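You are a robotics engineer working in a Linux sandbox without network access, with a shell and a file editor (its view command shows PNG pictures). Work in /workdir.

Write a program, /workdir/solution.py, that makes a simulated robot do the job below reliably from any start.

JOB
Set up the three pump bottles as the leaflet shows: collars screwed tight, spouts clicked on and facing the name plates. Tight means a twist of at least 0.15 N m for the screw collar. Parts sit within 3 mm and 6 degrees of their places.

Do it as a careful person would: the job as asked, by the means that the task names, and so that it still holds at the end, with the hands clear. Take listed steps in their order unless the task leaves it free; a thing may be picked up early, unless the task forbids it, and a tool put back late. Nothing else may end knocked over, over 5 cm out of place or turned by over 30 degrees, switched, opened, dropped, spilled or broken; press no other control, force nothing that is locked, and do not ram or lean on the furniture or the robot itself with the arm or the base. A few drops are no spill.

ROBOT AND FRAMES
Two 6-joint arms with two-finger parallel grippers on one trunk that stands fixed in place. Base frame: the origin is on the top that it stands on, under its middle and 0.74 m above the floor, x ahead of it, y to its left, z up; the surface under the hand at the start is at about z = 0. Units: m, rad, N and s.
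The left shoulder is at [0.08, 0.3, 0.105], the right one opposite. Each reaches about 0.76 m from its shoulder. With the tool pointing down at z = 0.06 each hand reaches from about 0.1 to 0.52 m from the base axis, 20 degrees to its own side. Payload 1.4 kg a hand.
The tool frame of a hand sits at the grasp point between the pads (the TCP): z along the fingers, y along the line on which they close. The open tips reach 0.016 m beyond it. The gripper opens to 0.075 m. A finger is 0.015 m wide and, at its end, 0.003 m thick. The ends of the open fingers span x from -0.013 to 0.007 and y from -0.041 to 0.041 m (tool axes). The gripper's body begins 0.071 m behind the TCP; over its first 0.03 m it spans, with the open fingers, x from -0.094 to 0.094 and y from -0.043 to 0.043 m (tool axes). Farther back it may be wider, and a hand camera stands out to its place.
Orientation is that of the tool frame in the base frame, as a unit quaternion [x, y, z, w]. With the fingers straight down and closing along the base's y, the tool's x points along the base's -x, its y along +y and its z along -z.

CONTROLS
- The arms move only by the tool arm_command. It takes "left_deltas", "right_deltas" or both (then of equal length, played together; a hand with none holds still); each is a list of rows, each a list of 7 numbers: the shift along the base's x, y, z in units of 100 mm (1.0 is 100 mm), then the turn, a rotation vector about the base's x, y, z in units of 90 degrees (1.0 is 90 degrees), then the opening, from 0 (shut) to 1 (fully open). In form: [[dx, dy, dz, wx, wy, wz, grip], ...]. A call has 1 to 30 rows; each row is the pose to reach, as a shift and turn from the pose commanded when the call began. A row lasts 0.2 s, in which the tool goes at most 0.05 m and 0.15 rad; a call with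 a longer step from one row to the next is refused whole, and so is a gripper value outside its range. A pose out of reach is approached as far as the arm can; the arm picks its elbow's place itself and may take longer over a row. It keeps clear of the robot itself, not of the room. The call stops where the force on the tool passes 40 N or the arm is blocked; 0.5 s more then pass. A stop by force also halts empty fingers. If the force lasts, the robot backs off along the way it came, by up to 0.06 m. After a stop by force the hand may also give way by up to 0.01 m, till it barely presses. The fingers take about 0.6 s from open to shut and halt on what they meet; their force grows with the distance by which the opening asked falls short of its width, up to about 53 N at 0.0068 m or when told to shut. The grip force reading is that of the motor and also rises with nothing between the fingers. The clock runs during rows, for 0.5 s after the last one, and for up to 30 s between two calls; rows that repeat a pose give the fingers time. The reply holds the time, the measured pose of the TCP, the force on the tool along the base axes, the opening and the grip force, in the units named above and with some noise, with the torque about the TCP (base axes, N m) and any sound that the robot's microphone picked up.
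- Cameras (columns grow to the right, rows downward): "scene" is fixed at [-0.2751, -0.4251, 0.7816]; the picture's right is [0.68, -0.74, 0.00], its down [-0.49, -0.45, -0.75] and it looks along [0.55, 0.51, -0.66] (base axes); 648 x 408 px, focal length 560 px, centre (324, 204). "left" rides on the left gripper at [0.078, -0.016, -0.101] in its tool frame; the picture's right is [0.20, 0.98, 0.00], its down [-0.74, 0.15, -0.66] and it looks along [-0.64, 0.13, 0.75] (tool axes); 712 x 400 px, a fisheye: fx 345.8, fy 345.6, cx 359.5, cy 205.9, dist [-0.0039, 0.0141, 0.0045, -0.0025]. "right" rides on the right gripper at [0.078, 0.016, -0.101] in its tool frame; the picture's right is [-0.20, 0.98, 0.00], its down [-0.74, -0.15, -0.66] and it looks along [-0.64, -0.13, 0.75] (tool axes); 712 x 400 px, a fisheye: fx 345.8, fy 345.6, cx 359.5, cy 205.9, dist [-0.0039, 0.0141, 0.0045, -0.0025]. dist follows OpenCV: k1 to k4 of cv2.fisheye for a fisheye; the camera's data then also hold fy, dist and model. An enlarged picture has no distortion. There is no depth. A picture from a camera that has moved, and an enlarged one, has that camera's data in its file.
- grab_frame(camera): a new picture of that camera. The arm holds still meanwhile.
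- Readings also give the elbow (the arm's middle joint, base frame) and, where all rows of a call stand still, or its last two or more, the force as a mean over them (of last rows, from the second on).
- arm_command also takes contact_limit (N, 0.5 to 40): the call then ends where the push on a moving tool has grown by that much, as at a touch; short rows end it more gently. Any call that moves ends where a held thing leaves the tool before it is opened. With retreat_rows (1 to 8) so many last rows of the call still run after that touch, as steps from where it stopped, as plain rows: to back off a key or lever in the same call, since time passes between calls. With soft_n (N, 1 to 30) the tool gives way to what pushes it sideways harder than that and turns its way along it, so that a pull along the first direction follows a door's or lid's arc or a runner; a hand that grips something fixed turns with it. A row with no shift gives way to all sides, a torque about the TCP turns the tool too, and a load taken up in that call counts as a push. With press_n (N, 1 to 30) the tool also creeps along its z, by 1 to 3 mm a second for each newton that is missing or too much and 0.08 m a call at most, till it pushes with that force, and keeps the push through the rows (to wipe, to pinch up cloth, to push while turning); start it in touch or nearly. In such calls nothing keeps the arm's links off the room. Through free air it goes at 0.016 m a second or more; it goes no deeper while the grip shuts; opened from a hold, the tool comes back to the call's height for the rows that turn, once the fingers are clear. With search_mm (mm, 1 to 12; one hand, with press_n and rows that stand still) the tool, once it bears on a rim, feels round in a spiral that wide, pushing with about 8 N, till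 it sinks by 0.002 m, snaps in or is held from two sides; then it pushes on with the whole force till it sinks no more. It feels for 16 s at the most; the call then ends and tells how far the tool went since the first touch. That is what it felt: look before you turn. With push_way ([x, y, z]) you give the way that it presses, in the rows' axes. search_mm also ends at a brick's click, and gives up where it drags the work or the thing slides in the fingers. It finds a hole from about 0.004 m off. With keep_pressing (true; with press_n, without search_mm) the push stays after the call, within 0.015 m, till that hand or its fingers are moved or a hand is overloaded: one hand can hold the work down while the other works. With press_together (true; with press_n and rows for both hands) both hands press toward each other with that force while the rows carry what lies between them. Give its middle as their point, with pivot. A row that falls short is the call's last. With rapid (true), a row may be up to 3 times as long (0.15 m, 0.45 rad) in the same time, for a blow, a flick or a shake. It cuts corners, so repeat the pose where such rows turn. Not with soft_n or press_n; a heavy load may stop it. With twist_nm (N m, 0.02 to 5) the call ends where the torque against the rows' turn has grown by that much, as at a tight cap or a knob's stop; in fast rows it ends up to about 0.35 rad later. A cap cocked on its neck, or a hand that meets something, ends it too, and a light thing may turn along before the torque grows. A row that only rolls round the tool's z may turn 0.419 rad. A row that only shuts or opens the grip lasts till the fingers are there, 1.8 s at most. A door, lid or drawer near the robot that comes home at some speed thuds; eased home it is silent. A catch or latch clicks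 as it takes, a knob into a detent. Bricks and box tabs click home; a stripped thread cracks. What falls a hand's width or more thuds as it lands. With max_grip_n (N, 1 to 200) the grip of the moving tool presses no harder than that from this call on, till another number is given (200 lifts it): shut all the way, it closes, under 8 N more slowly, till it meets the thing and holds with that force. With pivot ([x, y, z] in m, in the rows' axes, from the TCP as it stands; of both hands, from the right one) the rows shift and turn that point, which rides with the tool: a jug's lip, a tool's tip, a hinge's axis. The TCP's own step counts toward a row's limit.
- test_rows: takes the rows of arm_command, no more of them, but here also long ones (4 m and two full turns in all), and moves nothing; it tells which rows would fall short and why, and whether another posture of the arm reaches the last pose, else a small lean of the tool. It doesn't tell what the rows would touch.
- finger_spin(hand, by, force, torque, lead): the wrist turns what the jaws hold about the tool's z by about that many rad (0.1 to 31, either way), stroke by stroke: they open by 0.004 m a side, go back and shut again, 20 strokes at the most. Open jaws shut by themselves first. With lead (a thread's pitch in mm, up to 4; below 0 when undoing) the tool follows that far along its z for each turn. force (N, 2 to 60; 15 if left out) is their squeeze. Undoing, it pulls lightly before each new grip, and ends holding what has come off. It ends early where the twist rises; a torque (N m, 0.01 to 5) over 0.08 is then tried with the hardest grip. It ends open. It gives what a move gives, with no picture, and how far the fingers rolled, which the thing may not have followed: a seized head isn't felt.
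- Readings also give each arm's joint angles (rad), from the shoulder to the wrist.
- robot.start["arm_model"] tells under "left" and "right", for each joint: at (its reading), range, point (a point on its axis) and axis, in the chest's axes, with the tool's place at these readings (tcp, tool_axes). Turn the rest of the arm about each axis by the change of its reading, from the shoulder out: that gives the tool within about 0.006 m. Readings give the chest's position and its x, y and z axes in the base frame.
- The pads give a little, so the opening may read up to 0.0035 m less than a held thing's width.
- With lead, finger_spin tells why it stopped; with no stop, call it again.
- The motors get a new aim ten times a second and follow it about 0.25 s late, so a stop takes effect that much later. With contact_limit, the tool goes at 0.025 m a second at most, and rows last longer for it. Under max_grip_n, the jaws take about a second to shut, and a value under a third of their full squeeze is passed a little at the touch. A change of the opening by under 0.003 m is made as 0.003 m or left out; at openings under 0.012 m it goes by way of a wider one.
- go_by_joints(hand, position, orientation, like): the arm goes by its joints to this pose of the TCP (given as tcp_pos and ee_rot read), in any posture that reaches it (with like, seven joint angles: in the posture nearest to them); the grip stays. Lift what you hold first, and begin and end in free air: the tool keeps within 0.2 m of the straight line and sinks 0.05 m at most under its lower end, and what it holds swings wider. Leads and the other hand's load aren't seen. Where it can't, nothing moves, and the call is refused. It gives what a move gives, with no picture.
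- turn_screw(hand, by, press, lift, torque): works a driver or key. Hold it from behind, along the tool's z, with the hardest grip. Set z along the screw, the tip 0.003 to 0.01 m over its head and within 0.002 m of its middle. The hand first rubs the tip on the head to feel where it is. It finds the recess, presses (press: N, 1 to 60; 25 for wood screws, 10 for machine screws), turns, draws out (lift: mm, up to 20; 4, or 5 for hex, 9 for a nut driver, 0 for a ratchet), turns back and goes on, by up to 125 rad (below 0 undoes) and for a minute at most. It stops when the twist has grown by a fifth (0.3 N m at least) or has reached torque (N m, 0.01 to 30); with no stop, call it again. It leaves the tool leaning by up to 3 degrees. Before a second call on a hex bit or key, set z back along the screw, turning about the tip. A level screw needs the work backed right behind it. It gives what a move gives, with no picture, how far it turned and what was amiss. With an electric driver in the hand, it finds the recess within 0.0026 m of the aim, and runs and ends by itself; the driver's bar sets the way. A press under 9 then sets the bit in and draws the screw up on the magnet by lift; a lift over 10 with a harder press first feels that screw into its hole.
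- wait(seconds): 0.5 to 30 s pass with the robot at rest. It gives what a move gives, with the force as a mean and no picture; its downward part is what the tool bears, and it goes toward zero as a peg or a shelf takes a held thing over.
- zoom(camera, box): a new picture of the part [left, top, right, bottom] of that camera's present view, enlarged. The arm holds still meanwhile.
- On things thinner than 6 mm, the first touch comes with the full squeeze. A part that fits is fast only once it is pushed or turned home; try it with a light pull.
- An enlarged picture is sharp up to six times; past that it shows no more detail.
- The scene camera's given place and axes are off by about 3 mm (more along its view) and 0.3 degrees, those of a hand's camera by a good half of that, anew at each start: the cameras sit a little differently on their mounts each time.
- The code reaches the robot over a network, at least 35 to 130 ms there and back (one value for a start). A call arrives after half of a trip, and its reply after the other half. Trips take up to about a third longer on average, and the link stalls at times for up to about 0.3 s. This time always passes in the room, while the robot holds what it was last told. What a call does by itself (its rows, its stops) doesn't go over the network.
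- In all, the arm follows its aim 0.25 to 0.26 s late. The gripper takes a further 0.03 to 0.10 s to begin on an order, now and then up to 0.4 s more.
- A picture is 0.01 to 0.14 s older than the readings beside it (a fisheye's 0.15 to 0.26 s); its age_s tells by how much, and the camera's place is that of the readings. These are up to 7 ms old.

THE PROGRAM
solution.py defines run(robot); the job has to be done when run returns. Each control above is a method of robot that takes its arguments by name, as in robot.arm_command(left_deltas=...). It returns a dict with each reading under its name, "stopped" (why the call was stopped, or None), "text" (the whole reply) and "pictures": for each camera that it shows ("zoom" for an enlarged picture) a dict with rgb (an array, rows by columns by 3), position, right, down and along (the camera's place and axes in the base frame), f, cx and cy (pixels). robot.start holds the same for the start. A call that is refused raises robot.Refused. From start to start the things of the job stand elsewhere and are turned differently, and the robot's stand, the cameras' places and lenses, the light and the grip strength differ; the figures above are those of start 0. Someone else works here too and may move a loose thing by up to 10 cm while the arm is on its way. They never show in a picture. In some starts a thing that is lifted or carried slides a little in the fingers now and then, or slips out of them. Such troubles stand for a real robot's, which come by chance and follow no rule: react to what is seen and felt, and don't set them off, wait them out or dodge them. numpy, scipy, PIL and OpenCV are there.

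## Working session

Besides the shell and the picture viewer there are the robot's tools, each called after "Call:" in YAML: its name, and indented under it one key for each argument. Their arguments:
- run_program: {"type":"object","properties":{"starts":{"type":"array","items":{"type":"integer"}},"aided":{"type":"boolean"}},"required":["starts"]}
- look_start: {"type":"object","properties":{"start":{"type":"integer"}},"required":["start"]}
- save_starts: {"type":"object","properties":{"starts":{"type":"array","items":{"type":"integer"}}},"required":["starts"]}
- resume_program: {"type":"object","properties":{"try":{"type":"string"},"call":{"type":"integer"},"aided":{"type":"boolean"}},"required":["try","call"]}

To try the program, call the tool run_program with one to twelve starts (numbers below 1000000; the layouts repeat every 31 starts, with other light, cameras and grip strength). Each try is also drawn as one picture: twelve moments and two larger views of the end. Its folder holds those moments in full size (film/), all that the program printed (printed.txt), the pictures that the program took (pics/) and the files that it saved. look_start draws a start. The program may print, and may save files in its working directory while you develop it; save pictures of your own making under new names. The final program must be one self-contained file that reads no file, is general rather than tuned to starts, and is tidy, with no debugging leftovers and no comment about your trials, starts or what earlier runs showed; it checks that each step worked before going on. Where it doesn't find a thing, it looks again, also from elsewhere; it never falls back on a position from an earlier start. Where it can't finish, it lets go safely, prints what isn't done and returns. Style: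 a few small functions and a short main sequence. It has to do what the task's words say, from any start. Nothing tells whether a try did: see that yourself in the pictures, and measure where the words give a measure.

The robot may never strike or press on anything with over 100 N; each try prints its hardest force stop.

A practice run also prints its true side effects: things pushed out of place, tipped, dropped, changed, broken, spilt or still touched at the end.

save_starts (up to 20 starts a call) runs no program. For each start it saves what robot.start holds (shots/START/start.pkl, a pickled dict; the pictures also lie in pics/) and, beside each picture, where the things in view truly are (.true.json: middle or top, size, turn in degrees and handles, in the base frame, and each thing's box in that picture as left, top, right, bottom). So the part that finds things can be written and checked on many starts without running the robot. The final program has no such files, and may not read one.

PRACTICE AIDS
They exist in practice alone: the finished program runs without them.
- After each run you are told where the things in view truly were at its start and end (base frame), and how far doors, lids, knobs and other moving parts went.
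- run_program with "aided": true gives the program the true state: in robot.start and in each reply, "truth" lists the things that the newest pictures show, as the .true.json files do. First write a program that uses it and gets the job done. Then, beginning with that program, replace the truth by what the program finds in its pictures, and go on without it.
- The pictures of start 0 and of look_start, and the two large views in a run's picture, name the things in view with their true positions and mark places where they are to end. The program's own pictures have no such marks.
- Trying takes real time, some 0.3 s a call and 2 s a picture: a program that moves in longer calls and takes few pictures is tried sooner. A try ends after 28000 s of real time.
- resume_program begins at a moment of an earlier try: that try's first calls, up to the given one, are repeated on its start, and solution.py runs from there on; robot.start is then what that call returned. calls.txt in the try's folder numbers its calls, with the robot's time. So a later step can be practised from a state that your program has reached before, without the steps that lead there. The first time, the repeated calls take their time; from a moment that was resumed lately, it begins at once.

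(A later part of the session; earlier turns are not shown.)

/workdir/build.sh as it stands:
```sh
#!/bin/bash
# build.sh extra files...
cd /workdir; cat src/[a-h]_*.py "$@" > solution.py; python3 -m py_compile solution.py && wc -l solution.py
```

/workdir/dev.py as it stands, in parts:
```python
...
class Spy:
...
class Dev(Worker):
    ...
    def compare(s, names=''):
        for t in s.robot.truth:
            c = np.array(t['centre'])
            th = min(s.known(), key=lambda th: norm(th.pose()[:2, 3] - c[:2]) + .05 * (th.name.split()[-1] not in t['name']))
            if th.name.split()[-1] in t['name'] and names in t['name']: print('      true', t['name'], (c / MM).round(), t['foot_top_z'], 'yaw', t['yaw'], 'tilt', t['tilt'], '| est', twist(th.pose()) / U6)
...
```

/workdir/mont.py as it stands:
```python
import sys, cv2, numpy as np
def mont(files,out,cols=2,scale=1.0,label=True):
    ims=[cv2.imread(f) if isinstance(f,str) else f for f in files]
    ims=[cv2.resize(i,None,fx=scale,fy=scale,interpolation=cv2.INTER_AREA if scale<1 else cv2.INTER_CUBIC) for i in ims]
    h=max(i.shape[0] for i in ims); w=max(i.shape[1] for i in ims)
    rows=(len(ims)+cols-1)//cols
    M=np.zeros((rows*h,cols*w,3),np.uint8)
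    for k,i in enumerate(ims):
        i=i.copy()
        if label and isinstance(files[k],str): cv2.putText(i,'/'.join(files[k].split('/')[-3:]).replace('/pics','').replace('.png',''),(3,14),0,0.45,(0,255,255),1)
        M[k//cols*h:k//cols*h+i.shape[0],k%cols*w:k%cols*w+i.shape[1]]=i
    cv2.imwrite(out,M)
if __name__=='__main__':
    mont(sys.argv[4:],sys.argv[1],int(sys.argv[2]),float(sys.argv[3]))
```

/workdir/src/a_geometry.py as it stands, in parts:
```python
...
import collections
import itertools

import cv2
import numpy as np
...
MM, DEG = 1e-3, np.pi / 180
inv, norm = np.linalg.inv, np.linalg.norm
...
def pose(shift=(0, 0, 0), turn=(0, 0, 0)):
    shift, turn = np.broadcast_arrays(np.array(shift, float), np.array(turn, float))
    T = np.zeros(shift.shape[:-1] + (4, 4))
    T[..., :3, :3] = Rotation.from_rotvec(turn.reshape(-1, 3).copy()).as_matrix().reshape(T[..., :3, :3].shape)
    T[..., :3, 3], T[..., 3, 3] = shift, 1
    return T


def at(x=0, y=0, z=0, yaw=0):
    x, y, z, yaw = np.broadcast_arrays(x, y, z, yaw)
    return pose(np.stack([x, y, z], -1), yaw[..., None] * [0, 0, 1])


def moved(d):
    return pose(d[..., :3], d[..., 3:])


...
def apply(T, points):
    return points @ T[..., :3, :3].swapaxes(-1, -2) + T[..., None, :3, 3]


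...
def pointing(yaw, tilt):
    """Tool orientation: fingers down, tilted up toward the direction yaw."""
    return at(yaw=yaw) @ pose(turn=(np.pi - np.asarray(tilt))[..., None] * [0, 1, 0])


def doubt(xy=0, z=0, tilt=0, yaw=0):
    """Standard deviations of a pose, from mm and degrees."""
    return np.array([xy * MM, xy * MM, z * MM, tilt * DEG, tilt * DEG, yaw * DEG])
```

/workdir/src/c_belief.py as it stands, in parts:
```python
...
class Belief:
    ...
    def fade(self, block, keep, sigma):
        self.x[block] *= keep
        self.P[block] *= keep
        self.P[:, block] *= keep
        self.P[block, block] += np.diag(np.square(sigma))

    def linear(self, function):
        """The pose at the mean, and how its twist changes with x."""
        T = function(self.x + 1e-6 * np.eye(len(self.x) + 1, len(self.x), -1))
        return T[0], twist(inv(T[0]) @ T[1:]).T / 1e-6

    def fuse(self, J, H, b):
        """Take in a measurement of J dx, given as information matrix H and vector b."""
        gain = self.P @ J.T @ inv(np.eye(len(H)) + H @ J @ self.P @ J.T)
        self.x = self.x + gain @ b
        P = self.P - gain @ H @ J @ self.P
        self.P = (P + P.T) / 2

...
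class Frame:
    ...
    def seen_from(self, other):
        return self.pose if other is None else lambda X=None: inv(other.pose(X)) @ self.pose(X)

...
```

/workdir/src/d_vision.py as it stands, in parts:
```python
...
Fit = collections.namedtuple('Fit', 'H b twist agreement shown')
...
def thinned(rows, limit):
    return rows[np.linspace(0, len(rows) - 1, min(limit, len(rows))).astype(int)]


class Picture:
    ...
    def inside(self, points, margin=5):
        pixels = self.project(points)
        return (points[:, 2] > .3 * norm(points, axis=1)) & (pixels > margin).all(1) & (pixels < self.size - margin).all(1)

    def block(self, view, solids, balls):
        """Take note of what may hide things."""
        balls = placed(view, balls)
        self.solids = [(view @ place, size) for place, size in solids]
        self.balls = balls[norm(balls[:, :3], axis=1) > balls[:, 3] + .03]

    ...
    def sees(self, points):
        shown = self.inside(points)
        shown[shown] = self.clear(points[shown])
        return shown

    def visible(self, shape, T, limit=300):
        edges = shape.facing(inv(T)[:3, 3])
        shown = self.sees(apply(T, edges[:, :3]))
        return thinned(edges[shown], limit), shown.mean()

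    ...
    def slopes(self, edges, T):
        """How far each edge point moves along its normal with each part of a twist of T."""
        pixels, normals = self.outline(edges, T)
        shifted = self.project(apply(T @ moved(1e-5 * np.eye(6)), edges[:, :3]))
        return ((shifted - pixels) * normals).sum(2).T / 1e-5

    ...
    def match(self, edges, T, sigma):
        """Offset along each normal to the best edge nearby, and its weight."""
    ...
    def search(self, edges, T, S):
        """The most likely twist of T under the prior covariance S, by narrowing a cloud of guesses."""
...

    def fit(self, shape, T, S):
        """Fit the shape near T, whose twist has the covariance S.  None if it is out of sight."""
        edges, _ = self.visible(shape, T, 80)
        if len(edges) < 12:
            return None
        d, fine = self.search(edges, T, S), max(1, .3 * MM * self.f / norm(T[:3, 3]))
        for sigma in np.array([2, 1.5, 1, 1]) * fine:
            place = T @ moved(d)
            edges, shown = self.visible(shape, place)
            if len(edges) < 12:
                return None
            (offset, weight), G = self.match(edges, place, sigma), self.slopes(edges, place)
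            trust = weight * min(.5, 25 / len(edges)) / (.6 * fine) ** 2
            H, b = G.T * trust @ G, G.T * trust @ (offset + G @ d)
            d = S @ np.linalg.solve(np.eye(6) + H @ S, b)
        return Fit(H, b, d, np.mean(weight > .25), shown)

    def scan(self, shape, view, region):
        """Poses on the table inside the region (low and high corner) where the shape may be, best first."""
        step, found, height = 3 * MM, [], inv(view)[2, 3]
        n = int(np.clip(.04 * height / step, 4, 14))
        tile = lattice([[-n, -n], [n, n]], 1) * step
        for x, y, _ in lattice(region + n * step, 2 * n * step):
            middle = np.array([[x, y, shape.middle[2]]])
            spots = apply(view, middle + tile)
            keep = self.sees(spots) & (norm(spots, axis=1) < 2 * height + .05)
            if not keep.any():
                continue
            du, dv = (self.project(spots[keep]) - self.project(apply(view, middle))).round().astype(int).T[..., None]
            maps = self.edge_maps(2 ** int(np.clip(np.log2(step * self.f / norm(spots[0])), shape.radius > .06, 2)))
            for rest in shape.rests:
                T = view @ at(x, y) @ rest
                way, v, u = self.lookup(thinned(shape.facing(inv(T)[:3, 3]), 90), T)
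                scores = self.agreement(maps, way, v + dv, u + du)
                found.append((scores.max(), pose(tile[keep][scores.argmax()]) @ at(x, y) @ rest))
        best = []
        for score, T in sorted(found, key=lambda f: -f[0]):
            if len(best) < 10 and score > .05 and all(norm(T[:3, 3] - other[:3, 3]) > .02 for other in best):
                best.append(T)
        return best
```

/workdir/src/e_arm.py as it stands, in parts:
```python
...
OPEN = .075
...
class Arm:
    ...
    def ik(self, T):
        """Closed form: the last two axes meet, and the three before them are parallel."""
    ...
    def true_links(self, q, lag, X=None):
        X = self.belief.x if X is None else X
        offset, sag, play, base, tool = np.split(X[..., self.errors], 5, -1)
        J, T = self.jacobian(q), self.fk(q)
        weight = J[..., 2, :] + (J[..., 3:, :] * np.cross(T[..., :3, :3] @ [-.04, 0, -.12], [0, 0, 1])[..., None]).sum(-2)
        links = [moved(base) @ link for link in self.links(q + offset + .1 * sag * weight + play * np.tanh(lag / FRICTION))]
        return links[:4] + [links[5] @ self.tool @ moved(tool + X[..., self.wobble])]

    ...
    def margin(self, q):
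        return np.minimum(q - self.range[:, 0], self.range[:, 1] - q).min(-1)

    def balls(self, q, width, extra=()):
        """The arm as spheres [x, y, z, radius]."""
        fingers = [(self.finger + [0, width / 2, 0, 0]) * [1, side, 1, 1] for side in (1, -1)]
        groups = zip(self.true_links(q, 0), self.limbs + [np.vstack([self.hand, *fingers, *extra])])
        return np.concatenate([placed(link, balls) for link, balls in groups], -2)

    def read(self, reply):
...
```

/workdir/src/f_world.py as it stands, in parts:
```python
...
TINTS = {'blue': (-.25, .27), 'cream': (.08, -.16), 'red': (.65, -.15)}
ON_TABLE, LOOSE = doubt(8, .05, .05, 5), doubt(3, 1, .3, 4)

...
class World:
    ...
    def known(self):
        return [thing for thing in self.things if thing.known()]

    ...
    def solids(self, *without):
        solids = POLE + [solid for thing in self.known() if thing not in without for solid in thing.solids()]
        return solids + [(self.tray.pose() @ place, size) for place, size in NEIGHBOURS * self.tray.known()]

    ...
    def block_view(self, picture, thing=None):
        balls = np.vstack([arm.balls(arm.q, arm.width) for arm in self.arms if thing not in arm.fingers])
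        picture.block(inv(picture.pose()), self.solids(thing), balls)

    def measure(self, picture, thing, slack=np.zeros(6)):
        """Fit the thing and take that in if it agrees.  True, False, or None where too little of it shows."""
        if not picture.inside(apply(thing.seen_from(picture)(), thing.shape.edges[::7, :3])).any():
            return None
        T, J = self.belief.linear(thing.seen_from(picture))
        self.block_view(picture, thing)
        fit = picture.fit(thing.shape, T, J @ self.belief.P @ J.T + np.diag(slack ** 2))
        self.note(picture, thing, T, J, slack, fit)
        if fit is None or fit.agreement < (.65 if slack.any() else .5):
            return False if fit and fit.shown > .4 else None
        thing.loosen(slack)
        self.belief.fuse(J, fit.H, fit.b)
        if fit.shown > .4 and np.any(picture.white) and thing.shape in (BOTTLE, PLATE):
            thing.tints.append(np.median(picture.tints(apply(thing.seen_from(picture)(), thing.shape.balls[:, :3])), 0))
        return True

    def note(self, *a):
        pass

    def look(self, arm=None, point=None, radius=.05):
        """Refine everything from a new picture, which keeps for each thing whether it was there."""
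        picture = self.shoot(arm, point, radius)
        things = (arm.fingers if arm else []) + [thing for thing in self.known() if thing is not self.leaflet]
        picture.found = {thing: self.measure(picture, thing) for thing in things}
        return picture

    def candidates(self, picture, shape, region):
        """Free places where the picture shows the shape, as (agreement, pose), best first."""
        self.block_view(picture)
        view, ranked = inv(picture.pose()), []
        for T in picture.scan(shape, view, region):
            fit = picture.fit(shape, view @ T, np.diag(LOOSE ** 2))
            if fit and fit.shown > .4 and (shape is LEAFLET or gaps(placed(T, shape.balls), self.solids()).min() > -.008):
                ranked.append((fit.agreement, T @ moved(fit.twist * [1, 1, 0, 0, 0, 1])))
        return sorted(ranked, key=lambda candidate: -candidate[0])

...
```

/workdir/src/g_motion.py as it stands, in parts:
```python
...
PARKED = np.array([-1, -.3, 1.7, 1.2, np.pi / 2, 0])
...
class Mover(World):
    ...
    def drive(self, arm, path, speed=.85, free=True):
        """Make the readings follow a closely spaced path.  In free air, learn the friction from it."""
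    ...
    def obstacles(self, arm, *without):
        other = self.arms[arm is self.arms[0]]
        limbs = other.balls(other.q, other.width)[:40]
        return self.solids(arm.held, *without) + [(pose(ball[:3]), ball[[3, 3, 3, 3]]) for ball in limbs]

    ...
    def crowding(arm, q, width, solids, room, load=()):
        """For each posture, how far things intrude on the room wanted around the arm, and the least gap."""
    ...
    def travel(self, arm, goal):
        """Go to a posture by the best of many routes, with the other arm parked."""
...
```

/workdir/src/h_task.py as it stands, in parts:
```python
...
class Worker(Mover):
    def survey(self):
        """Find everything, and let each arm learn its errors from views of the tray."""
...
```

Call:
run_program:
  starts: [7,12]
  aided: true

```text
start 7: the program ran to its end; ended at 171 s after 111 calls; force stops 0; side effects: none; picture: runs/006_start7/film.png
truly, at the start (base frame, m): blue square bottle middle [0.175, -0.174, 0.052], turned 12.0 degrees; white pump middle [0.42, 0.214, 0.072], turned 93.0 degrees; blue name plate middle [0.361, 0.139, 0.024], turned -87.0 degrees; cream square bottle middle [0.451, -0.023, 0.052], turned 163.0 degrees; white pump middle [0.358, 0.211, 0.072], turned 93.0 degrees; cream name plate middle [0.299, 0.136, 0.024], turned -87.0 degrees; red square bottle middle [0.289, -0.33, 0.052], turned 94.0 degrees; white pump middle [0.296, 0.208, 0.072], turned 93.0 degrees; red name plate middle [0.423, 0.142, 0.024], turned -87.0 degrees; screw collar middle [0.131, -0.015, 0.008], turned 103.0 degrees; pump spout middle [0.158, 0.184, 0.011], turned 120.0 degrees; screw collar middle [0.127, 0.062, 0.008], turned -85.0 degrees; pump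 spout middle [0.235, -0.08, 0.011], turned 124.0 degrees; screw collar middle [0.487, 0.118, 0.008], turned -75.0 degrees; pump spout middle [0.352, -0.238, 0.011], turned 23.0 degrees; medium hair roller middle [0.363, 0.311, 0.031], turned 90.0 degrees
truly, at the end (base frame, m): blue square bottle middle [0.353, 0.034, 0.06], turned -90.0 degrees; white pump middle [0.42, 0.214, 0.072], turned 93.0 degrees; blue name plate middle [0.361, 0.139, 0.024], turned -87.0 degrees; cream square bottle middle [0.353, -0.041, 0.06], turned -179.0 degrees; white pump middle [0.358, 0.211, 0.072], turned 93.0 degrees; cream name plate middle [0.299, 0.136, 0.024], turned -87.0 degrees; red square bottle middle [0.353, -0.116, 0.06], turned -90.0 degrees; white pump middle [0.296, 0.208, 0.072], turned 93.0 degrees; red name plate middle [0.423, 0.142, 0.024], turned -87.0 degrees; screw collar middle [0.131, -0.015, 0.008], turned 103.0 degrees; pump spout middle [0.158, 0.184, 0.011], turned 120.0 degrees; screw collar middle [0.127, 0.062, 0.008], turned -85.0 degrees; pump spout middle [0.235, -0.08, 0.011], turned 124.0 degrees; screw collar middle [0.487, 0.118, 0.008], turned -75.0 degrees; pump spout middle [0.352, -0.238, 0.011], turned 23.0 degrees; small hair roller middle [0.299, 0.311, 0.031], turned 90.0 degrees
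  look r z [-0.1 -0.   0.1  0.  -0.2 -0. ] fi59 fi10! bo75
  89   look r w [-0.3 -0.3 -1.   0.   0.   0. ] fi59 fi86 bo89
  89  133.8 off [-0.38  0.8   0.36 -0.25 -0.09 -0.14]
  91   look r z [-0.1 -0.   0.2  0.   0.   0. ] fi83 fi32! bo88
  91  136.0 in hand [-0.49  2.79  2.69  0.14  0.36  0.05]
  93   look r z [-0. -0.  0. -0.  0. -0.] fi10! fi8! bo74
  96   look r w [-0.5 -0.7 -0.2 -0.  -0.1 -0.2] fi57 fi80 tr95 ra65 bo96 bo36! pu54 pu60 pu21! co88 co93 sp69 sp82 na76
  97   look r z [ 0.2  0.   0.2 -0.1  0.  -0. ] fi6! fi41! tr93 ra67 bo78 bo92 bo44! pu36! pu51 pu0! sp60 sp85 na91
 100   look r z [-0.3 -0.3  0.4  0.1 -0.   0.1] fi16! fi80 tr94 ra49? bo83 bo98 bo90 pu42? pu48! pu0! sp25! sp89 na96
 101   look s z  tr99 bo65 bo81 sp80
 101  150.2 rehearsed [-0.14 -1.26 -0.93 -0.33  0.11 -0.77]
 103  154.7 entered [-0.03  0.74  0.05  0.2  -0.18  0.47]
 104   look r z [-0.3 -0.1 -0.5  0.1  0.   0.1] fi90 fi82 tr91 ra42? bo61 bo97 bo92 pu50 pu23? sp4? sp93 na94
 104  154.7 seen [-0.28  0.6   0.29  0.09  0.03  0.37]
 105  157.3 down [ 0.01  1.3   5.81 -0.06  0.01  0.22]
 108   look r w [-1.2 -0.4  0.6  0.1 -0.2 -0.4] fi91 fi88 tr93 ra77 bo98 bo86 bo91 pu88 pu92 pu5! co47? co87 co93 sp47! sp88 na77 na75
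 108  160.1 sits [ 0.83  1.41  4.9  -0.08  0.07 -0.15]
      true blue square bottle [353.  34.  60.] [0.008, 0.112] yaw -90.0 tilt 0 | est [350.61  36.95   7.37  -0.09  -0.19 -89.73]
      true cream square bottle [353. -41.  60.] [0.008, 0.112] yaw -179.0 tilt 0 | est [350.59 -38.93   7.84  -0.02  -0.19  89.68]
      true red square bottle [ 353. -116.   60.] [0.008, 0.112] yaw -90.0 tilt 0 | est [ 350.32 -114.05    7.99   -0.14   -0.06  179.8 ]
      true bottle caddy [340. -40.  17.] [0.0, 0.034] yaw -90.0 tilt 0 | est [350.59 -38.93   7.84  -0.02  -0.19  89.68]
 108  160.1 CHECKPOINT bottles
 108  160.1 plan pump [293. 210.  10.] left tilt 30 cost 2.52 0.3s
 111   look l w [-1.8  0.4  1.1 -0.2 -0.1 -0.7] fi88 fi89 tr63 ra42! bo32! bo46! bo51 pu24! pu39? pu35! co38? co31! sp43! sp43! na69 na12?
Traceback (most recent call last):
  File "solution.py", line 1150, in run
    w.pick(arm, p, grasp); seat = w.carry(arm, seat); w.look(None, p.pose()[:3, 3] + [0, 0, .06], .07); w.save('pump')
    ~~~~~~^^^^^^^^^^^^^^^
  File "solution.py", line 1000, in pick
    self.inspect(arm, thing)
    ~~~~~~~~~~~~^^^^^^^^^^^^
  File "solution.py", line 994, in inspect
    raise Trouble(f'the {thing.name} is not where it was')
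<run_path>.Trouble: the pump is not where it was

start 12: the program ran to its end; ended at 159 s after 107 calls; force stops 0; side effects: pump core is still touched; picture: runs/006_start12/film.png
truly, at the start (base frame, m): blue square bottle middle [0.228, -0.173, 0.052], turned 178.0 degrees; white pump middle [0.367, 0.275, 0.072], turned 90.0 degrees; blue name plate middle [0.305, 0.203, 0.024], turned -90.0 degrees; cream square bottle middle [0.175, -0.044, 0.052], turned -55.0 degrees; white pump middle [0.305, 0.275, 0.072], turned 90.0 degrees; cream name plate middle [0.243, 0.203, 0.024], turned -90.0 degrees; red square bottle middle [0.094, -0.092, 0.052], turned -81.0 degrees; white pump middle [0.243, 0.275, 0.072], turned 90.0 degrees; red name plate middle [0.367, 0.203, 0.024], turned -90.0 degrees; screw collar middle [0.43, 0.046, 0.008], turned 95.0 degrees; pump spout middle [0.405, -0.081, 0.011], turned -16.0 degrees; screw collar middle [0.373, 0.118, 0.008], turned 6.0 degrees; pump spout middle [0.143, 0.186, 0.011], turned -114.0 degrees; screw collar middle [0.192, 0.036, 0.008], turned 94.0 degrees; pump spout middle [0.278, -0.305, 0.011], turned 83.0 degrees; medium hair roller middle [0.415, 0.361, 0.015], turned 90.0 degrees
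truly, at the end (base frame, m): blue square bottle middle [0.303, 0.084, 0.06], turned 180.0 degrees; white pump middle [0.368, 0.274, 0.072], turned 91.0 degrees; blue name plate middle [0.307, 0.201, 0.024], turned -89.0 degrees; cream square bottle middle [0.303, 0.009, 0.06], turned -90.0 degrees; white pump middle [0.306, 0.273, 0.072], turned 91.0 degrees; cream name plate middle [0.245, 0.201, 0.024], turned -89.0 degrees; red square bottle middle [0.305, -0.066, 0.06], turned -90.0 degrees; white pump middle [0.302, 0.09, 0.193], turned 26.0 degrees; red name plate middle [0.369, 0.202, 0.024], turned -89.0 degrees; screw collar middle [0.43, 0.046, 0.008], turned 95.0 degrees; pump spout middle [0.405, -0.081, 0.011], turned -16.0 degrees; screw collar middle [0.373, 0.118, 0.008], turned 6.0 degrees; pump spout middle [0.143, 0.186, 0.011], turned -114.0 degrees; screw collar middle [0.192, 0.036, 0.008], turned 94.0 degrees; pump spout middle [0.278, -0.305, 0.011], turned 83.0 degrees; teal bath cup middle [0.25, -0.475, 0.017], turned 90.0 degrees
0.  -0.2] fi92 fi31! tr88 bo81 bo95 co68 sp74 na20?
  81   look r w [-0.5  0.9 -0.9  0.  -0.1 -0.2] fi61 fi78 tr96 ra46! bo67 bo93 bo93 pu14? pu34! pu16! co85 co93 sp57 sp75 na59
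  82   look r z [ 0.1  0.1 -0.1 -0.   0.  -0.1] fi4! fi34! tr90 ra15! bo54 bo74 bo89 pu19? pu38! pu4! co40! co61 sp41! sp60 na58
  85   look r z [-0.3 -0.7  0.1  0.2 -0.1  0.2] fi95 fi79 tr44? ra39? bo86 bo51 bo65 pu25? pu47? pu0? co80 co62 sp69 sp54 na89
  86   look s z  tr96 bo59 bo88 bo100 co51
  86  124.3 rehearsed [ 0.94  1.15 -0.54  0.64 -0.22 -0.61]
  88  128.9 entered [ 0.43 -1.95 -0.53 -0.36 -0.05 -0.22]
  89   look r z [-0.8 -0.8  0.9 -0.1 -0.1 -0.2] fi95 fi81 tr89 ra52 bo80 bo51 bo95 co71 co84 sp61 sp34! na91
  89  128.9 seen [ 0.97 -0.91 -1.36 -0.2   0.11 -0.15]
  90  131.5 down [ 0.29 -1.49  5.72  0.04  0.16 -0.4 ]
  93   look r w [-0.8 -0.1  0.3  0.1 -0.2 -0.2] fi94 fi87 tr96 ra71 bo83 bo95 bo92 pu54 pu51 pu23! co74 co83 co94 sp50! sp54 na53 na75
  93  134.3 sits [ 0.6  -1.06  4.21  0.04 -0.05 -0.88]
      true blue square bottle [303.  84.  60.] [0.008, 0.112] yaw 180.0 tilt 0 | est [301.98  91.26   7.46   0.04  -0.06  -0.07]
      true cream square bottle [303.   9.  60.] [0.008, 0.112] yaw -90.0 tilt 0 | est [302.33  16.5    7.77   0.15   0.08   0.45]
      true red square bottle [305. -66.  60.] [0.008, 0.112] yaw -90.0 tilt 0 | est [304.78 -59.01   7.29   0.02   0.01  -0.35]
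      true bottle caddy [290.  10.  17.] [0.0, 0.034] yaw -90.0 tilt 0 | est [302.33  16.5    7.77   0.15   0.08   0.45]
  93  134.3 CHECKPOINT bottles
  93  134.3 plan pump [241. 281.  10.] left tilt 30 cost 2.24 0.3s
  96   look l w [-11.   -0.4   4.9  -0.3   0.9   0.4] fi88 fi88 tr79 ra78 bo85 bo100 pu89 pu96 pu81 co73 co91 na98 na70
  97   look l z [-1.2 -1.4  1.5  0.1 -0.   0.3] fi100 fi72 ra62 pu92 pu94 pu84 na100 na100
  99   look l w [ 2.  -2.5 -0.6  0.6  0.3 -0.1] fi88 fi90 tr67 ra52 bo46! pu93 pu77 co50 co37! na50 na63
  99  146.5 off [-0.19 -4.53 -3.08  0.96  0.3   0.33]
 101   look l z [ 0.4 -0.  -0.9  0.   0.  -0. ] fi99 fi92 ra25! pu94 pu85 pu59 na6? na25! na65
 101  149.1 in hand [-0.9   2.43 -2.7   1.4   0.64  1.05]
 103   look l z [-1.   2.1 -0.6  0.  -0.   0.4] fi94 fi92 ra75 pu90 pu97 pu97 co86 na96
 105   look l w [ 0.  0. -0.  0. -0.  0.] fi86 fi84 bo24! bo24! pu82 co23! sp30! sp42!
 106   look l z [ 0.  -0.1 -0.1 -0.   0.  -0. ] fi77 fi93 tr45? bo32! bo26! bo26! pu88 co14! sp33!
 107   look s z  tr93 ra7? bo90 bo91 bo98 pu40? co93 sp86 na21?
 107  156.8 CHECKPOINT pump
```

```bash
cd /workdir && cut -c1-210 runs/006_start7/printed.txt | head -70; echo; cut -c1-200 runs/006_start12/printed.txt | head -24
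```

```text
   5    5.3 identify [ 289. -329.   60.] ['bottle']
   6    5.3 identify [449. -22.  60.] ['bottle']
   7    5.3 identify [ 175. -173.   60.] ['bottle']
   8    5.3 identify [128. -12.  10.] ['collar']
   9    5.3 identify [124.  65.  10.] ['collar']
  10    5.3 identify [ 343. -222.   10.] ['spout']
  11    5.3 identify [484. 121.  10.] ['collar']
  12    5.3 identify [220. -84.  16.] ['spout']
  13    5.3 identify [143. 179.  16.] ['spout']
  15   look l w [ 9.  22.2  4.2 -1.2  4.9  2.5] fi88 fi98 tr99 ra98 bo85 bo59 bo0? co87 sp71 sp77 na79 na98 na92
  17   look l w [ 2.6 -4.6 -4.6  0.  -1.1 -0.2] fi89 fi89 tr92 ra93 bo89 bo87 bo80 pu97 pu90 pu42? co88 co98 sp76 sp18! na77 na89 na74
  20   look r w [ 0.5 -9.2  3.3  3.6  1.5 -1.7] fi95 fi89 tr98 ra88 bo92 bo93 pu92 pu98 pu18? co39? sp87 sp100 sp78 na91 na70 na35?
  22   look r w [ 1.3 -1.7 -1.1  0.5  0.3  0.8] fi81 fi90 tr98 ra97 bo83 pu93 pu88 co74 sp85 na79 na94 na77
  23   look s w  tr98 ra92 bo92 bo68 pu92 pu85 pu92 co99 co100 sp88 sp97 na79 na98
      true blue square bottle [ 175. -174.   52.] [0.0, 0.104] yaw 12.0 tilt 0 | est [ 171.87 -171.54   -0.01   -0.01    0.     11.41]
      true white pump [420. 214.  72.] [0.01, 0.134] yaw 93.0 tilt 0 | est [416.41 216.63  10.     0.03  -0.01   2.77]
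      true blue name plate [361. 139.  24.] [0.008, 0.04] yaw -87.0 tilt 0 | est [357.63 141.71   7.74   0.01   0.35   2.79]
      true cream square bottle [451. -23.  52.] [0.0, 0.104] yaw 163.0 tilt 0 | est [447.38 -20.44   0.01  -0.02   0.01  71.68]
      true white pump [358. 211.  72.] [0.01, 0.134] yaw 93.0 tilt 0 | est [354.58 213.87  10.11   0.09  -0.06   2.77]
      true cream name plate [299. 136.  24.] [0.008, 0.04] yaw -87.0 tilt 0 | est [296.33 138.4    7.93  -0.14  -1.05   2.48]
      true red square bottle [ 289. -330.   52.] [0.0, 0.104] yaw 94.0 tilt 0 | est [ 285.62 -327.42   -0.01   -0.01   -0.01    4.09]
      true white pump [296. 208.  72.] [0.01, 0.134] yaw 93.0 tilt 0 | est [292.81 210.8   10.04  -0.05  -0.06   2.77]
      true red name plate [423. 142.  24.] [0.008, 0.04] yaw -87.0 tilt 0 | est [419.61 144.58   7.93  -0.45   0.26   2.55]
      true screw collar [131. -15.   8.] [0.0, 0.017] yaw 103.0 tilt 0 | est [126.99 -12.16  -0.01   0.     0.01  -0.05]
      true pump spout [158. 184.  11.] [0.0, 0.023] yaw 120.0 tilt 0 | est [141.72 179.58   0.02  -0.    -0.    30.26]
      true screw collar [127.  62.   8.] [0.0, 0.017] yaw -85.0 tilt 0 | est [122.88  64.95   0.    -0.     0.     0.28]
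      true pump spout [235. -80.  11.] [0.0, 0.023] yaw 124.0 tilt 0 | est [219.7  -84.86   0.01  -0.     0.    33.59]
      true screw collar [487. 118.   8.] [0.0, 0.017] yaw -75.0 tilt 0 | est [482.62 120.99   0.    -0.     0.     0.5 ]
      true pump spout [ 352. -238.   11.] [0.0, 0.023] yaw 23.0 tilt 0 | est [ 343.16 -222.2     0.01   -0.     -0.    -66.66]
  23   47.7 CHECKPOINT survey
[array([-0.34,  0.33]), array([ 0.08, -0.17]), array([ 0.78, -0.17])] [array([ 0.16, -0.25]), array([-0.02,  0.09]), array([ 0.64, -0.33])]
  23   47.7 plan bottle [ 172. -172.   -0.] right tilt 20 cost 1.4 0.1s
  25   look r w [-4.5  1.   0.4  0.  -0.6 -0.8] fi95 fi88 tr92 ra64 bo86 bo86 co93 co88 co80 sp82 sp74 sp76 na33? na79
  26   look r z [-0.1  0.4  0.1  0.  -0.1  0.2] fi100 fi80 tr14? bo51 co43! co33! sp53 sp52 na36?
  28   look r w [ 0.8  0.  -0.2 -0.1 -0.2 -0.2] fi89 fi79 tr90 ra69 bo88 bo55 co91 co91 sp82 sp55 sp74 na32!
  28   55.3 off [ 2.73 -0.93 -0.22  0.05  0.86  0.18]
  30   look r z [ 0.4 -0.5 -0.3 -0.2  0.  -0.2] fi97 fi100 tr76 bo79 co100 sp92 sp88
  30   57.7 in hand [ 0.54  3.32  2.29  1.19 -0.3  -0.03]
  32   look r z [ 0.5 -0.1  0.7  0.1 -0.  -0.4] fi75 fi45! tr93 ra89 bo78 sp95 na42? na68
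  34   look r w [-0.7 -0.7  1.4  0.   0.2 -0.1] fi82 fi81 tr99 ra99 bo85 bo78 pu100 pu97 co85 sp82 na91 na92
  35   look r z [-0.2 -0.3  0.2  0.1 -0.   0.1] fi79 fi78 tr93 ra96 bo86 bo75 co84 na84 na85
  38   look r z [ 0.3  0.6  1.   0.1  0.1 -0.1] fi53 fi85 tr94 ra96 bo85 bo51 co89 na100 na80
  39   look s z  tr99 ra73 bo68 na83 na93 na95
  39   69.2 rehearsed [ 4.6  -2.9  -2.47 -0.46 -1.18 -0.52]
  41   73.6 entered [ 4.63 -3.41  8.11 -0.11 -0.34  0.25]
  42   look r z [ 0.3  0.7 -0.5 -0.1 -0.   0. ] fi97 fi84 tr93 ra96 bo84 bo67 co86 na100 na82
  42   73.6 seen [ 3.77 -3.84  8.75 -0.34 -0.15  0.28]
  45   look r z [-0.3 -0.6  0.4  0.  -0.1 -0. ] fi44! fi71 tr95 ra94 bo86 bo58 co87 na100 na82
  46   look s z  tr99 ra78 bo74 na93 na90 na95
  46   77.1 rehearsed [ 4.96 -1.92 -2.56 -0.22 -1.27 -0.14]
  48   81.4 entered [  0.9   -1.31 -13.28  -1.32  -0.68  -0.45]
  49   look r z [-0.6 -0.3  0.3  0.  -0.   0. ] fi39! fi57 tr91 ra94 bo81 bo52 co83 na100 na84
  49   81.4 seen [  1.1   -0.69 -13.53  -1.29  -0.59  -0.53]
  50   83.5 down [ 0.43 -0.4   5.41  0.29  0.39 -0.16]
  53   look r w [-1.3  1.1  1.2 -0.2 -0.3  0.1] fi94 fi34! tr99 ra98 bo89 bo76 pu96 pu95 co73 sp81 na87 na94
  53   86.1 sits [ 0.29 -1.04  4.56  0.05  0.02 -0.22]
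      true blue square bottle [353.  34.  60.] [0.008, 0.112] yaw -90.0 tilt 0 | est [350.16  37.14   7.49   0.03  -0.06 -90.22]
      true cream square bottle [451. -23.  52.] [0.0, 0.104] yaw 163.0 tilt 0 | est [447.96 -21.02  -0.08  -0.04  -0.01  71.57]
      true red square bottle [ 289. -330.   52.] [0.0, 0.104] yaw 94.0 tilt 0 | est [ 285.79 -327.89   -0.01   -0.     -0.02    4.05]
  53   86.1 plan bottle [448. -21.  -0.] right tilt 20 cost 2.01 0.1s
  55   look r w [-1.5  2.7  0.7  0.1  0.2  0.6] fi73 fi75 tr95 ra95 bo90 bo76 pu93 pu41? co87 sp87
  56   look r z [-0.1 -0.   0.1 -0.  -0.1 -0. ] fi84 fi38! tr62 ra58 bo41! co36!
  58   look r w [ 1.2 -2.4 -0.7 -0.  -0.2 -0.2] fi73 fi87 tr97 ra96 bo83 bo83 pu86 pu68 sp95
  58   93.6 off [ 1.21 -3.31  1.37 -0.   -0.36 -0.19]
  60   look r z [ 0.2 -0.  -0.1 -0.   0.  -0. ] fi100 fi100 tr22? ra93 bo83
  60   96.1 in hand [-1.51  0.5   3.43  0.26  0.43 -0.12]
  62   look r z [-1.2 -0.9 -0.3  0.1 -0.2  0.1] fi60 fi64 tr42? ra78 bo72 bo78 na47!
  64   look r w [ 1.2  0.1  0.5 -0.2  0.2 -0.1] fi6! fi49! tr97 ra91 bo29! pu24? pu76 pu72 co66 co92 co93 sp94
  65   look r z [ 0. -0. -0.  0. -0.  0.] fi6! fi64 tr11? ra28? bo17! pu19? pu47! pu32! co30! sp88
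  68   look r z [-0.7 -0.7  0.2  0.2 -0.1 -0. ] fi17! fi83 tr95 ra84 bo82 bo52 pu86 pu58 co69 sp100

   5    5.2 identify [177. -37.  60.] ['bottle']
   6    5.2 identify [ 229. -165.   60.] ['bottle']
   7    5.2 identify [ 93. -87.  60.] ['bottle']
   8    5.2 identify [191.  43.  10.] ['collar']
   9    5.2 identify [371. 124.  10.] ['collar']
  10    5.2 identify [ 261. -293.   10.] ['spout']
  11    5.2 identify [407. -59.  10.] []
  12    5.2 identify [421.  51.  10.] ['collar']
  13    5.2 identify [155. 187.  16.] ['spout']
  14    5.2 identify [411. -61.  16.] ['spout']
  16   look l w [-1.1 25.8  9.3 -5.2  1.   5.7] fi89 fi98 tr96 ra97 bo100 bo89 bo95 pu91 pu94 co77 co86 co100 sp78 sp78 na91 na89 na96
  18   look l w [14.9 -0.2 -4.6 -2.2 -2.9 -0.4] fi89 fi95 tr78 ra76 bo85 bo79 bo72 pu89 pu92 co86 sp86 sp82
  21   look r w [-3.3 -7.6  4.7  2.2  2.6 -1.7] fi95 fi88 tr92 ra93 bo83 bo88 pu89 pu88 co83 co98 sp63 sp72 sp80 na85 na85 na77
  23   look r w [ 0.6  3.9  1.  -0.6  0.8  0.8] fi92 fi88 tr100 ra95 pu45? pu74 pu87 co73 co82 sp79 na87 na96 na74
  24   look s w  tr95 ra91 bo74 bo99 pu92 pu92 pu91 co100 sp94 na89 na92 na94
      true blue square bottle [ 228. -173.   52.] [0.0, 0.104] yaw 178.0 tilt 0 | est [ 227.89 -166.22   -0.03    0.     -0.02   -1.43]
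      true white pump [367. 275.  72.] [0.01, 0.134] yaw 90.0 tilt 0 | est [363.71 282.84  10.12  -0.23   0.14   0.66]
      true blue name plate [305. 203.  24.] [0.008, 0.04] yaw -90.0 tilt 0 | est [302.46 209.89   7.72   0.24   0.17   0.26]
      true cream square bottle [175. -44.  52.] [0.0, 0.104] yaw -55.0 tilt 0 | est [173.82 -38.24  -0.01   0.01  -0.03  36.28]
      true white pump [305. 275.  72.] [0.01, 0.134] yaw 90.0 tilt 0 | est [301.62 282.16  10.24  -0.11  -0.05   0.66]
      true cream name plate [243. 203.  24.] [0.008, 0.04] yaw -90.0 tilt 0 | est [240.74 209.3    7.71   0.02  -0.33   0.4 ]
      true red square bottle [ 94. -92.  52.] [0.0, 0.104] yaw -81.0 tilt 0 | est [ 93.95 -86.56   0.02  -0.01   0.    10.06]
      true white pump [243. 275.  72.] [0.01, 0.134] yaw 90.0 tilt 0 | est [240.45 281.05   9.97  -0.15   0.64   0.66]
      true red name plate [367. 203.  24.] [0.008, 0.04] yaw -90.0 tilt 0 | est [363.85 210.01   7.96   0.17   0.99   0.82]
```

```bash
cd /workdir && ls runs/006_start7/ | tr '\n' ' '; python3 mont.py /tmp/m.png 3 .9 runs/006_start7/o0111.jpg runs/006_start7/o0108.jpg runs/006_start12/o0096.jpg runs/006_start12/o0099.jpg runs/006_start12/o0105.jpg runs/006_start12/o0107.jpg
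```

```text
calls.txt ck_bottles.pkl ck_survey.pkl film film.png o0015.jpg o0017.jpg o0020.jpg o0022.jpg o0023.jpg o0025.jpg o0026.jpg o0028.jpg o0030.jpg o0032.jpg o0034.jpg o0035.jpg o0038.jpg o0039.jpg o0042.jpg o0045.jpg o0046.jpg o0049.jpg o0053.jpg o0055.jpg o0056.jpg o0058.jpg o0060.jpg o0062.jpg o0064.jpg o0065.jpg o0068.jpg o0069.jpg o0072.jpg o0075.jpg o0076.jpg o0079.jpg o0083.jpg o0086.jpg o0087.jpg o0089.jpg o0091.jpg o0093.jpg o0096.jpg o0097.jpg o0100.jpg o0101.jpg o0104.jpg o0108.jpg o0111.jpg pics printed.txt solution.py 
```

View /tmp/m.png

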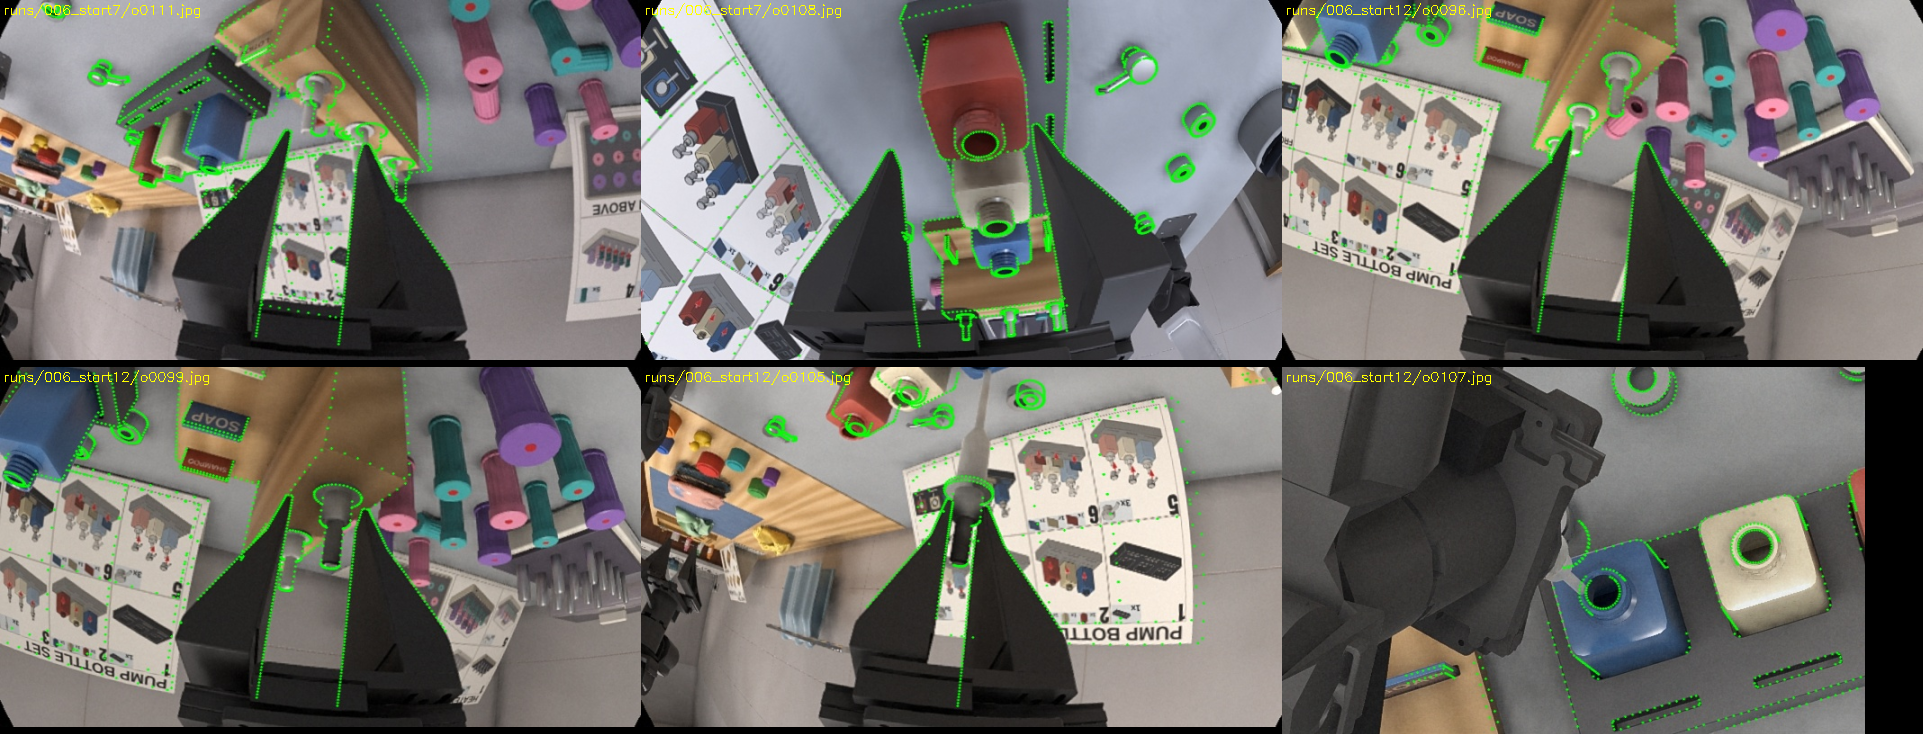

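```bash
cd /workdir && python3 - <<'EOF'
p='src/d_vision.py'; s=open(p).read()
a=s.index('    def fit(self'); b=s.index('    def scan')
s=s[:a]+'''    def fit(self, visible, T, S):
        """Fit edges near T, whose twist has the covariance S.  None if they are out of sight."""
        edges, _ = visible(T)
        if len(edges) < 12:
            return None
        d = self.search(thinned(edges, 100), T, S)
        fine = max(1, .3 * MM * self.f / np.median(norm(apply(T, edges[:, :3]), axis=1)))
        for sigma in np.array([2, 1.5, 1, 1]) * fine:
            place = T @ moved(d)
            edges, shown = visible(place)
            if len(edges) < 12:
                return None
            (offset, weight), G = self.match(edges, place, sigma), self.slopes(edges, place)
            trust = weight * min(.5, 25 / len(edges)) / (.6 * fine) ** 2
            H, b = G.T * trust @ G, G.T * trust @ (offset + G @ d)
            d = S @ np.linalg.solve(np.eye(6) + H @ S, b)
        return Fit(H, b, d, np.mean(weight > .25), shown)

'''+s[b:]
open(p,'w').write(s)
p='src/f_world.py'; s=open(p).read()
s=s.replace("picture.fit(thing.shape, T,","picture.fit(partial(picture.visible, thing.shape), T,").replace("picture.fit(shape, view @ T,","picture.fit(partial(picture.visible, shape), view @ T,")
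s=s.replace('''    def note(self''','''    def align(self, picture):
        """Find a hand camera's pose from all things at once, which is safer than from any one."""
        arm, anchor, edges = picture.arm, self.tray.pose(), []
        for thing in self.known():
            if thing is not arm.held:
                self.block_view(picture, thing)
                seen, place = picture.visible(thing.shape, thing.seen_from(picture)(), 100)[0], inv(anchor) @ thing.pose()
                edges.append(np.c_[apply(place, seen[:, :3]), seen[:, 3:6] @ place[:3, :3].T])
        edges = np.vstack(edges)
        T, J = self.belief.linear(self.tray.seen_from(picture))
        S, slack = J @ self.belief.P @ J.T, J[:, arm.wobble] * SURPRISE
        fit = picture.fit(lambda T: (edges[picture.inside(apply(T, edges[:, :3]))], 1), T, S + slack @ slack.T)
        self.note(picture, self.tray, T, J, SURPRISE, fit)
        if fit and fit.agreement > .55:
            if fit.twist @ np.linalg.solve(np.eye(6) + fit.H @ S, fit.H @ fit.twist) > 30:
                self.belief.fade(arm.wobble, 1, SURPRISE)
            self.belief.fuse(J, fit.H, fit.b)

    def note(self''')
s=s.replace('''        things = (arm.fingers if arm''','''        if arm and point is None and self.tray.known():
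            self.align(picture)
        things = (arm.fingers if arm''')
s=s.replace("ON_TABLE, LOOSE = doubt(8, .05, .05, 5), doubt(3, 1, .3, 4)","ON_TABLE, LOOSE, SURPRISE = doubt(8, .05, .05, 5), doubt(3, 1, .3, 4), doubt(4, 4, .8, .8)")
open(p,'w').write(s)
p='src/a_geometry.py'; s=open(p).read()
s=s.replace('import itertools\n','import itertools\nfrom functools import partial\n')
open(p,'w').write(s)
EOF
cat > x2.py <<'EOF'
WOBBLE = doubt(3, 3, .7, .7)
def run(robot):
    w = Dev(Spy(robot)); D = []
    try:
        w.survey(); w.look(); truth = w.robot.truth; w.compare()
        pts = np.vstack([apply(t.pose(), thinned(t.shape.edges, 40 if t in (w.tray, w.rack) else 10)[:, :3]) for t in w.known() if t is not w.leaflet])
        for arm in w.arms:
            n = 0
            while n < 42:
                reach, swing, height, roll, tilt = w.rng.uniform([.15, -1.5, .05, -2, -.5], [.55, 1.5, .25, 2, 1.1])
                if n % 2: tilt = abs(tilt) / 2
                q = arm.ik(at(*arm.points[0, :2], yaw=swing) @ at(reach, 0, height) @ pointing(roll, tilt))
                if arm.margin(q) < .08 or w.crowding(arm, q, OPEN, w.obstacles(arm), .02)[1] < .025: continue
                lens = w.lenses[arm.name]; V = inv(arm.true_links(q, 0)[-1] @ arm.camera.rest); lens.block(V, w.solids(), arm.balls(q, OPEN))
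                P = apply(V, pts)
                if (lens.sees(P) & (norm(P, axis=1) < .45)).sum() < 35: continue
                w.travel(arm, q); n += 1
                for k in range(2 if n % 3 == 0 else 1):
                    if k: w.drive(arm, np.linspace(arm.q, arm.q - np.sign(arm.command - arm.q) * 1.5 * DEG * w.rng.choice([1, 1, -1], 6), 10), .3)
                    w.belief.fade(arm.wobble, 1, WOBBLE / 2); w.look(arm)
                    T, J = w.belief.linear(arm.camera.seen_from(w.tray))
                    D.append(dict(arm=arm.name, q=arm.q, command=arm.command, T=T, S=J @ w.belief.P @ J.T, n=w.robot.n, reply={k: v for k, v in w.reply.items() if k.startswith(arm.name)}))
        w.travel(arm, PARKED); w.look(); w.compare()
    except Exception:
        traceback.print_exc(file=__import__('sys').stdout)
    pickle.dump(dict(D=D, start=robot.start, truth=truth, things=[(t.name, t.pose()) for t in w.known()], cam=[(a.camera.rest, a.camera.seen_from(a)()) for a in w.arms]), open('cal.pkl', 'wb'))
EOF
./build.sh dev.py x2.py
```

```text
1182 solution.py
```

Call:
run_program:
  starts: [7,12]
  aided: true

```text
start 7: the simulator could not run this start; take another

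start 12: the simulator could not run this start; take another
```

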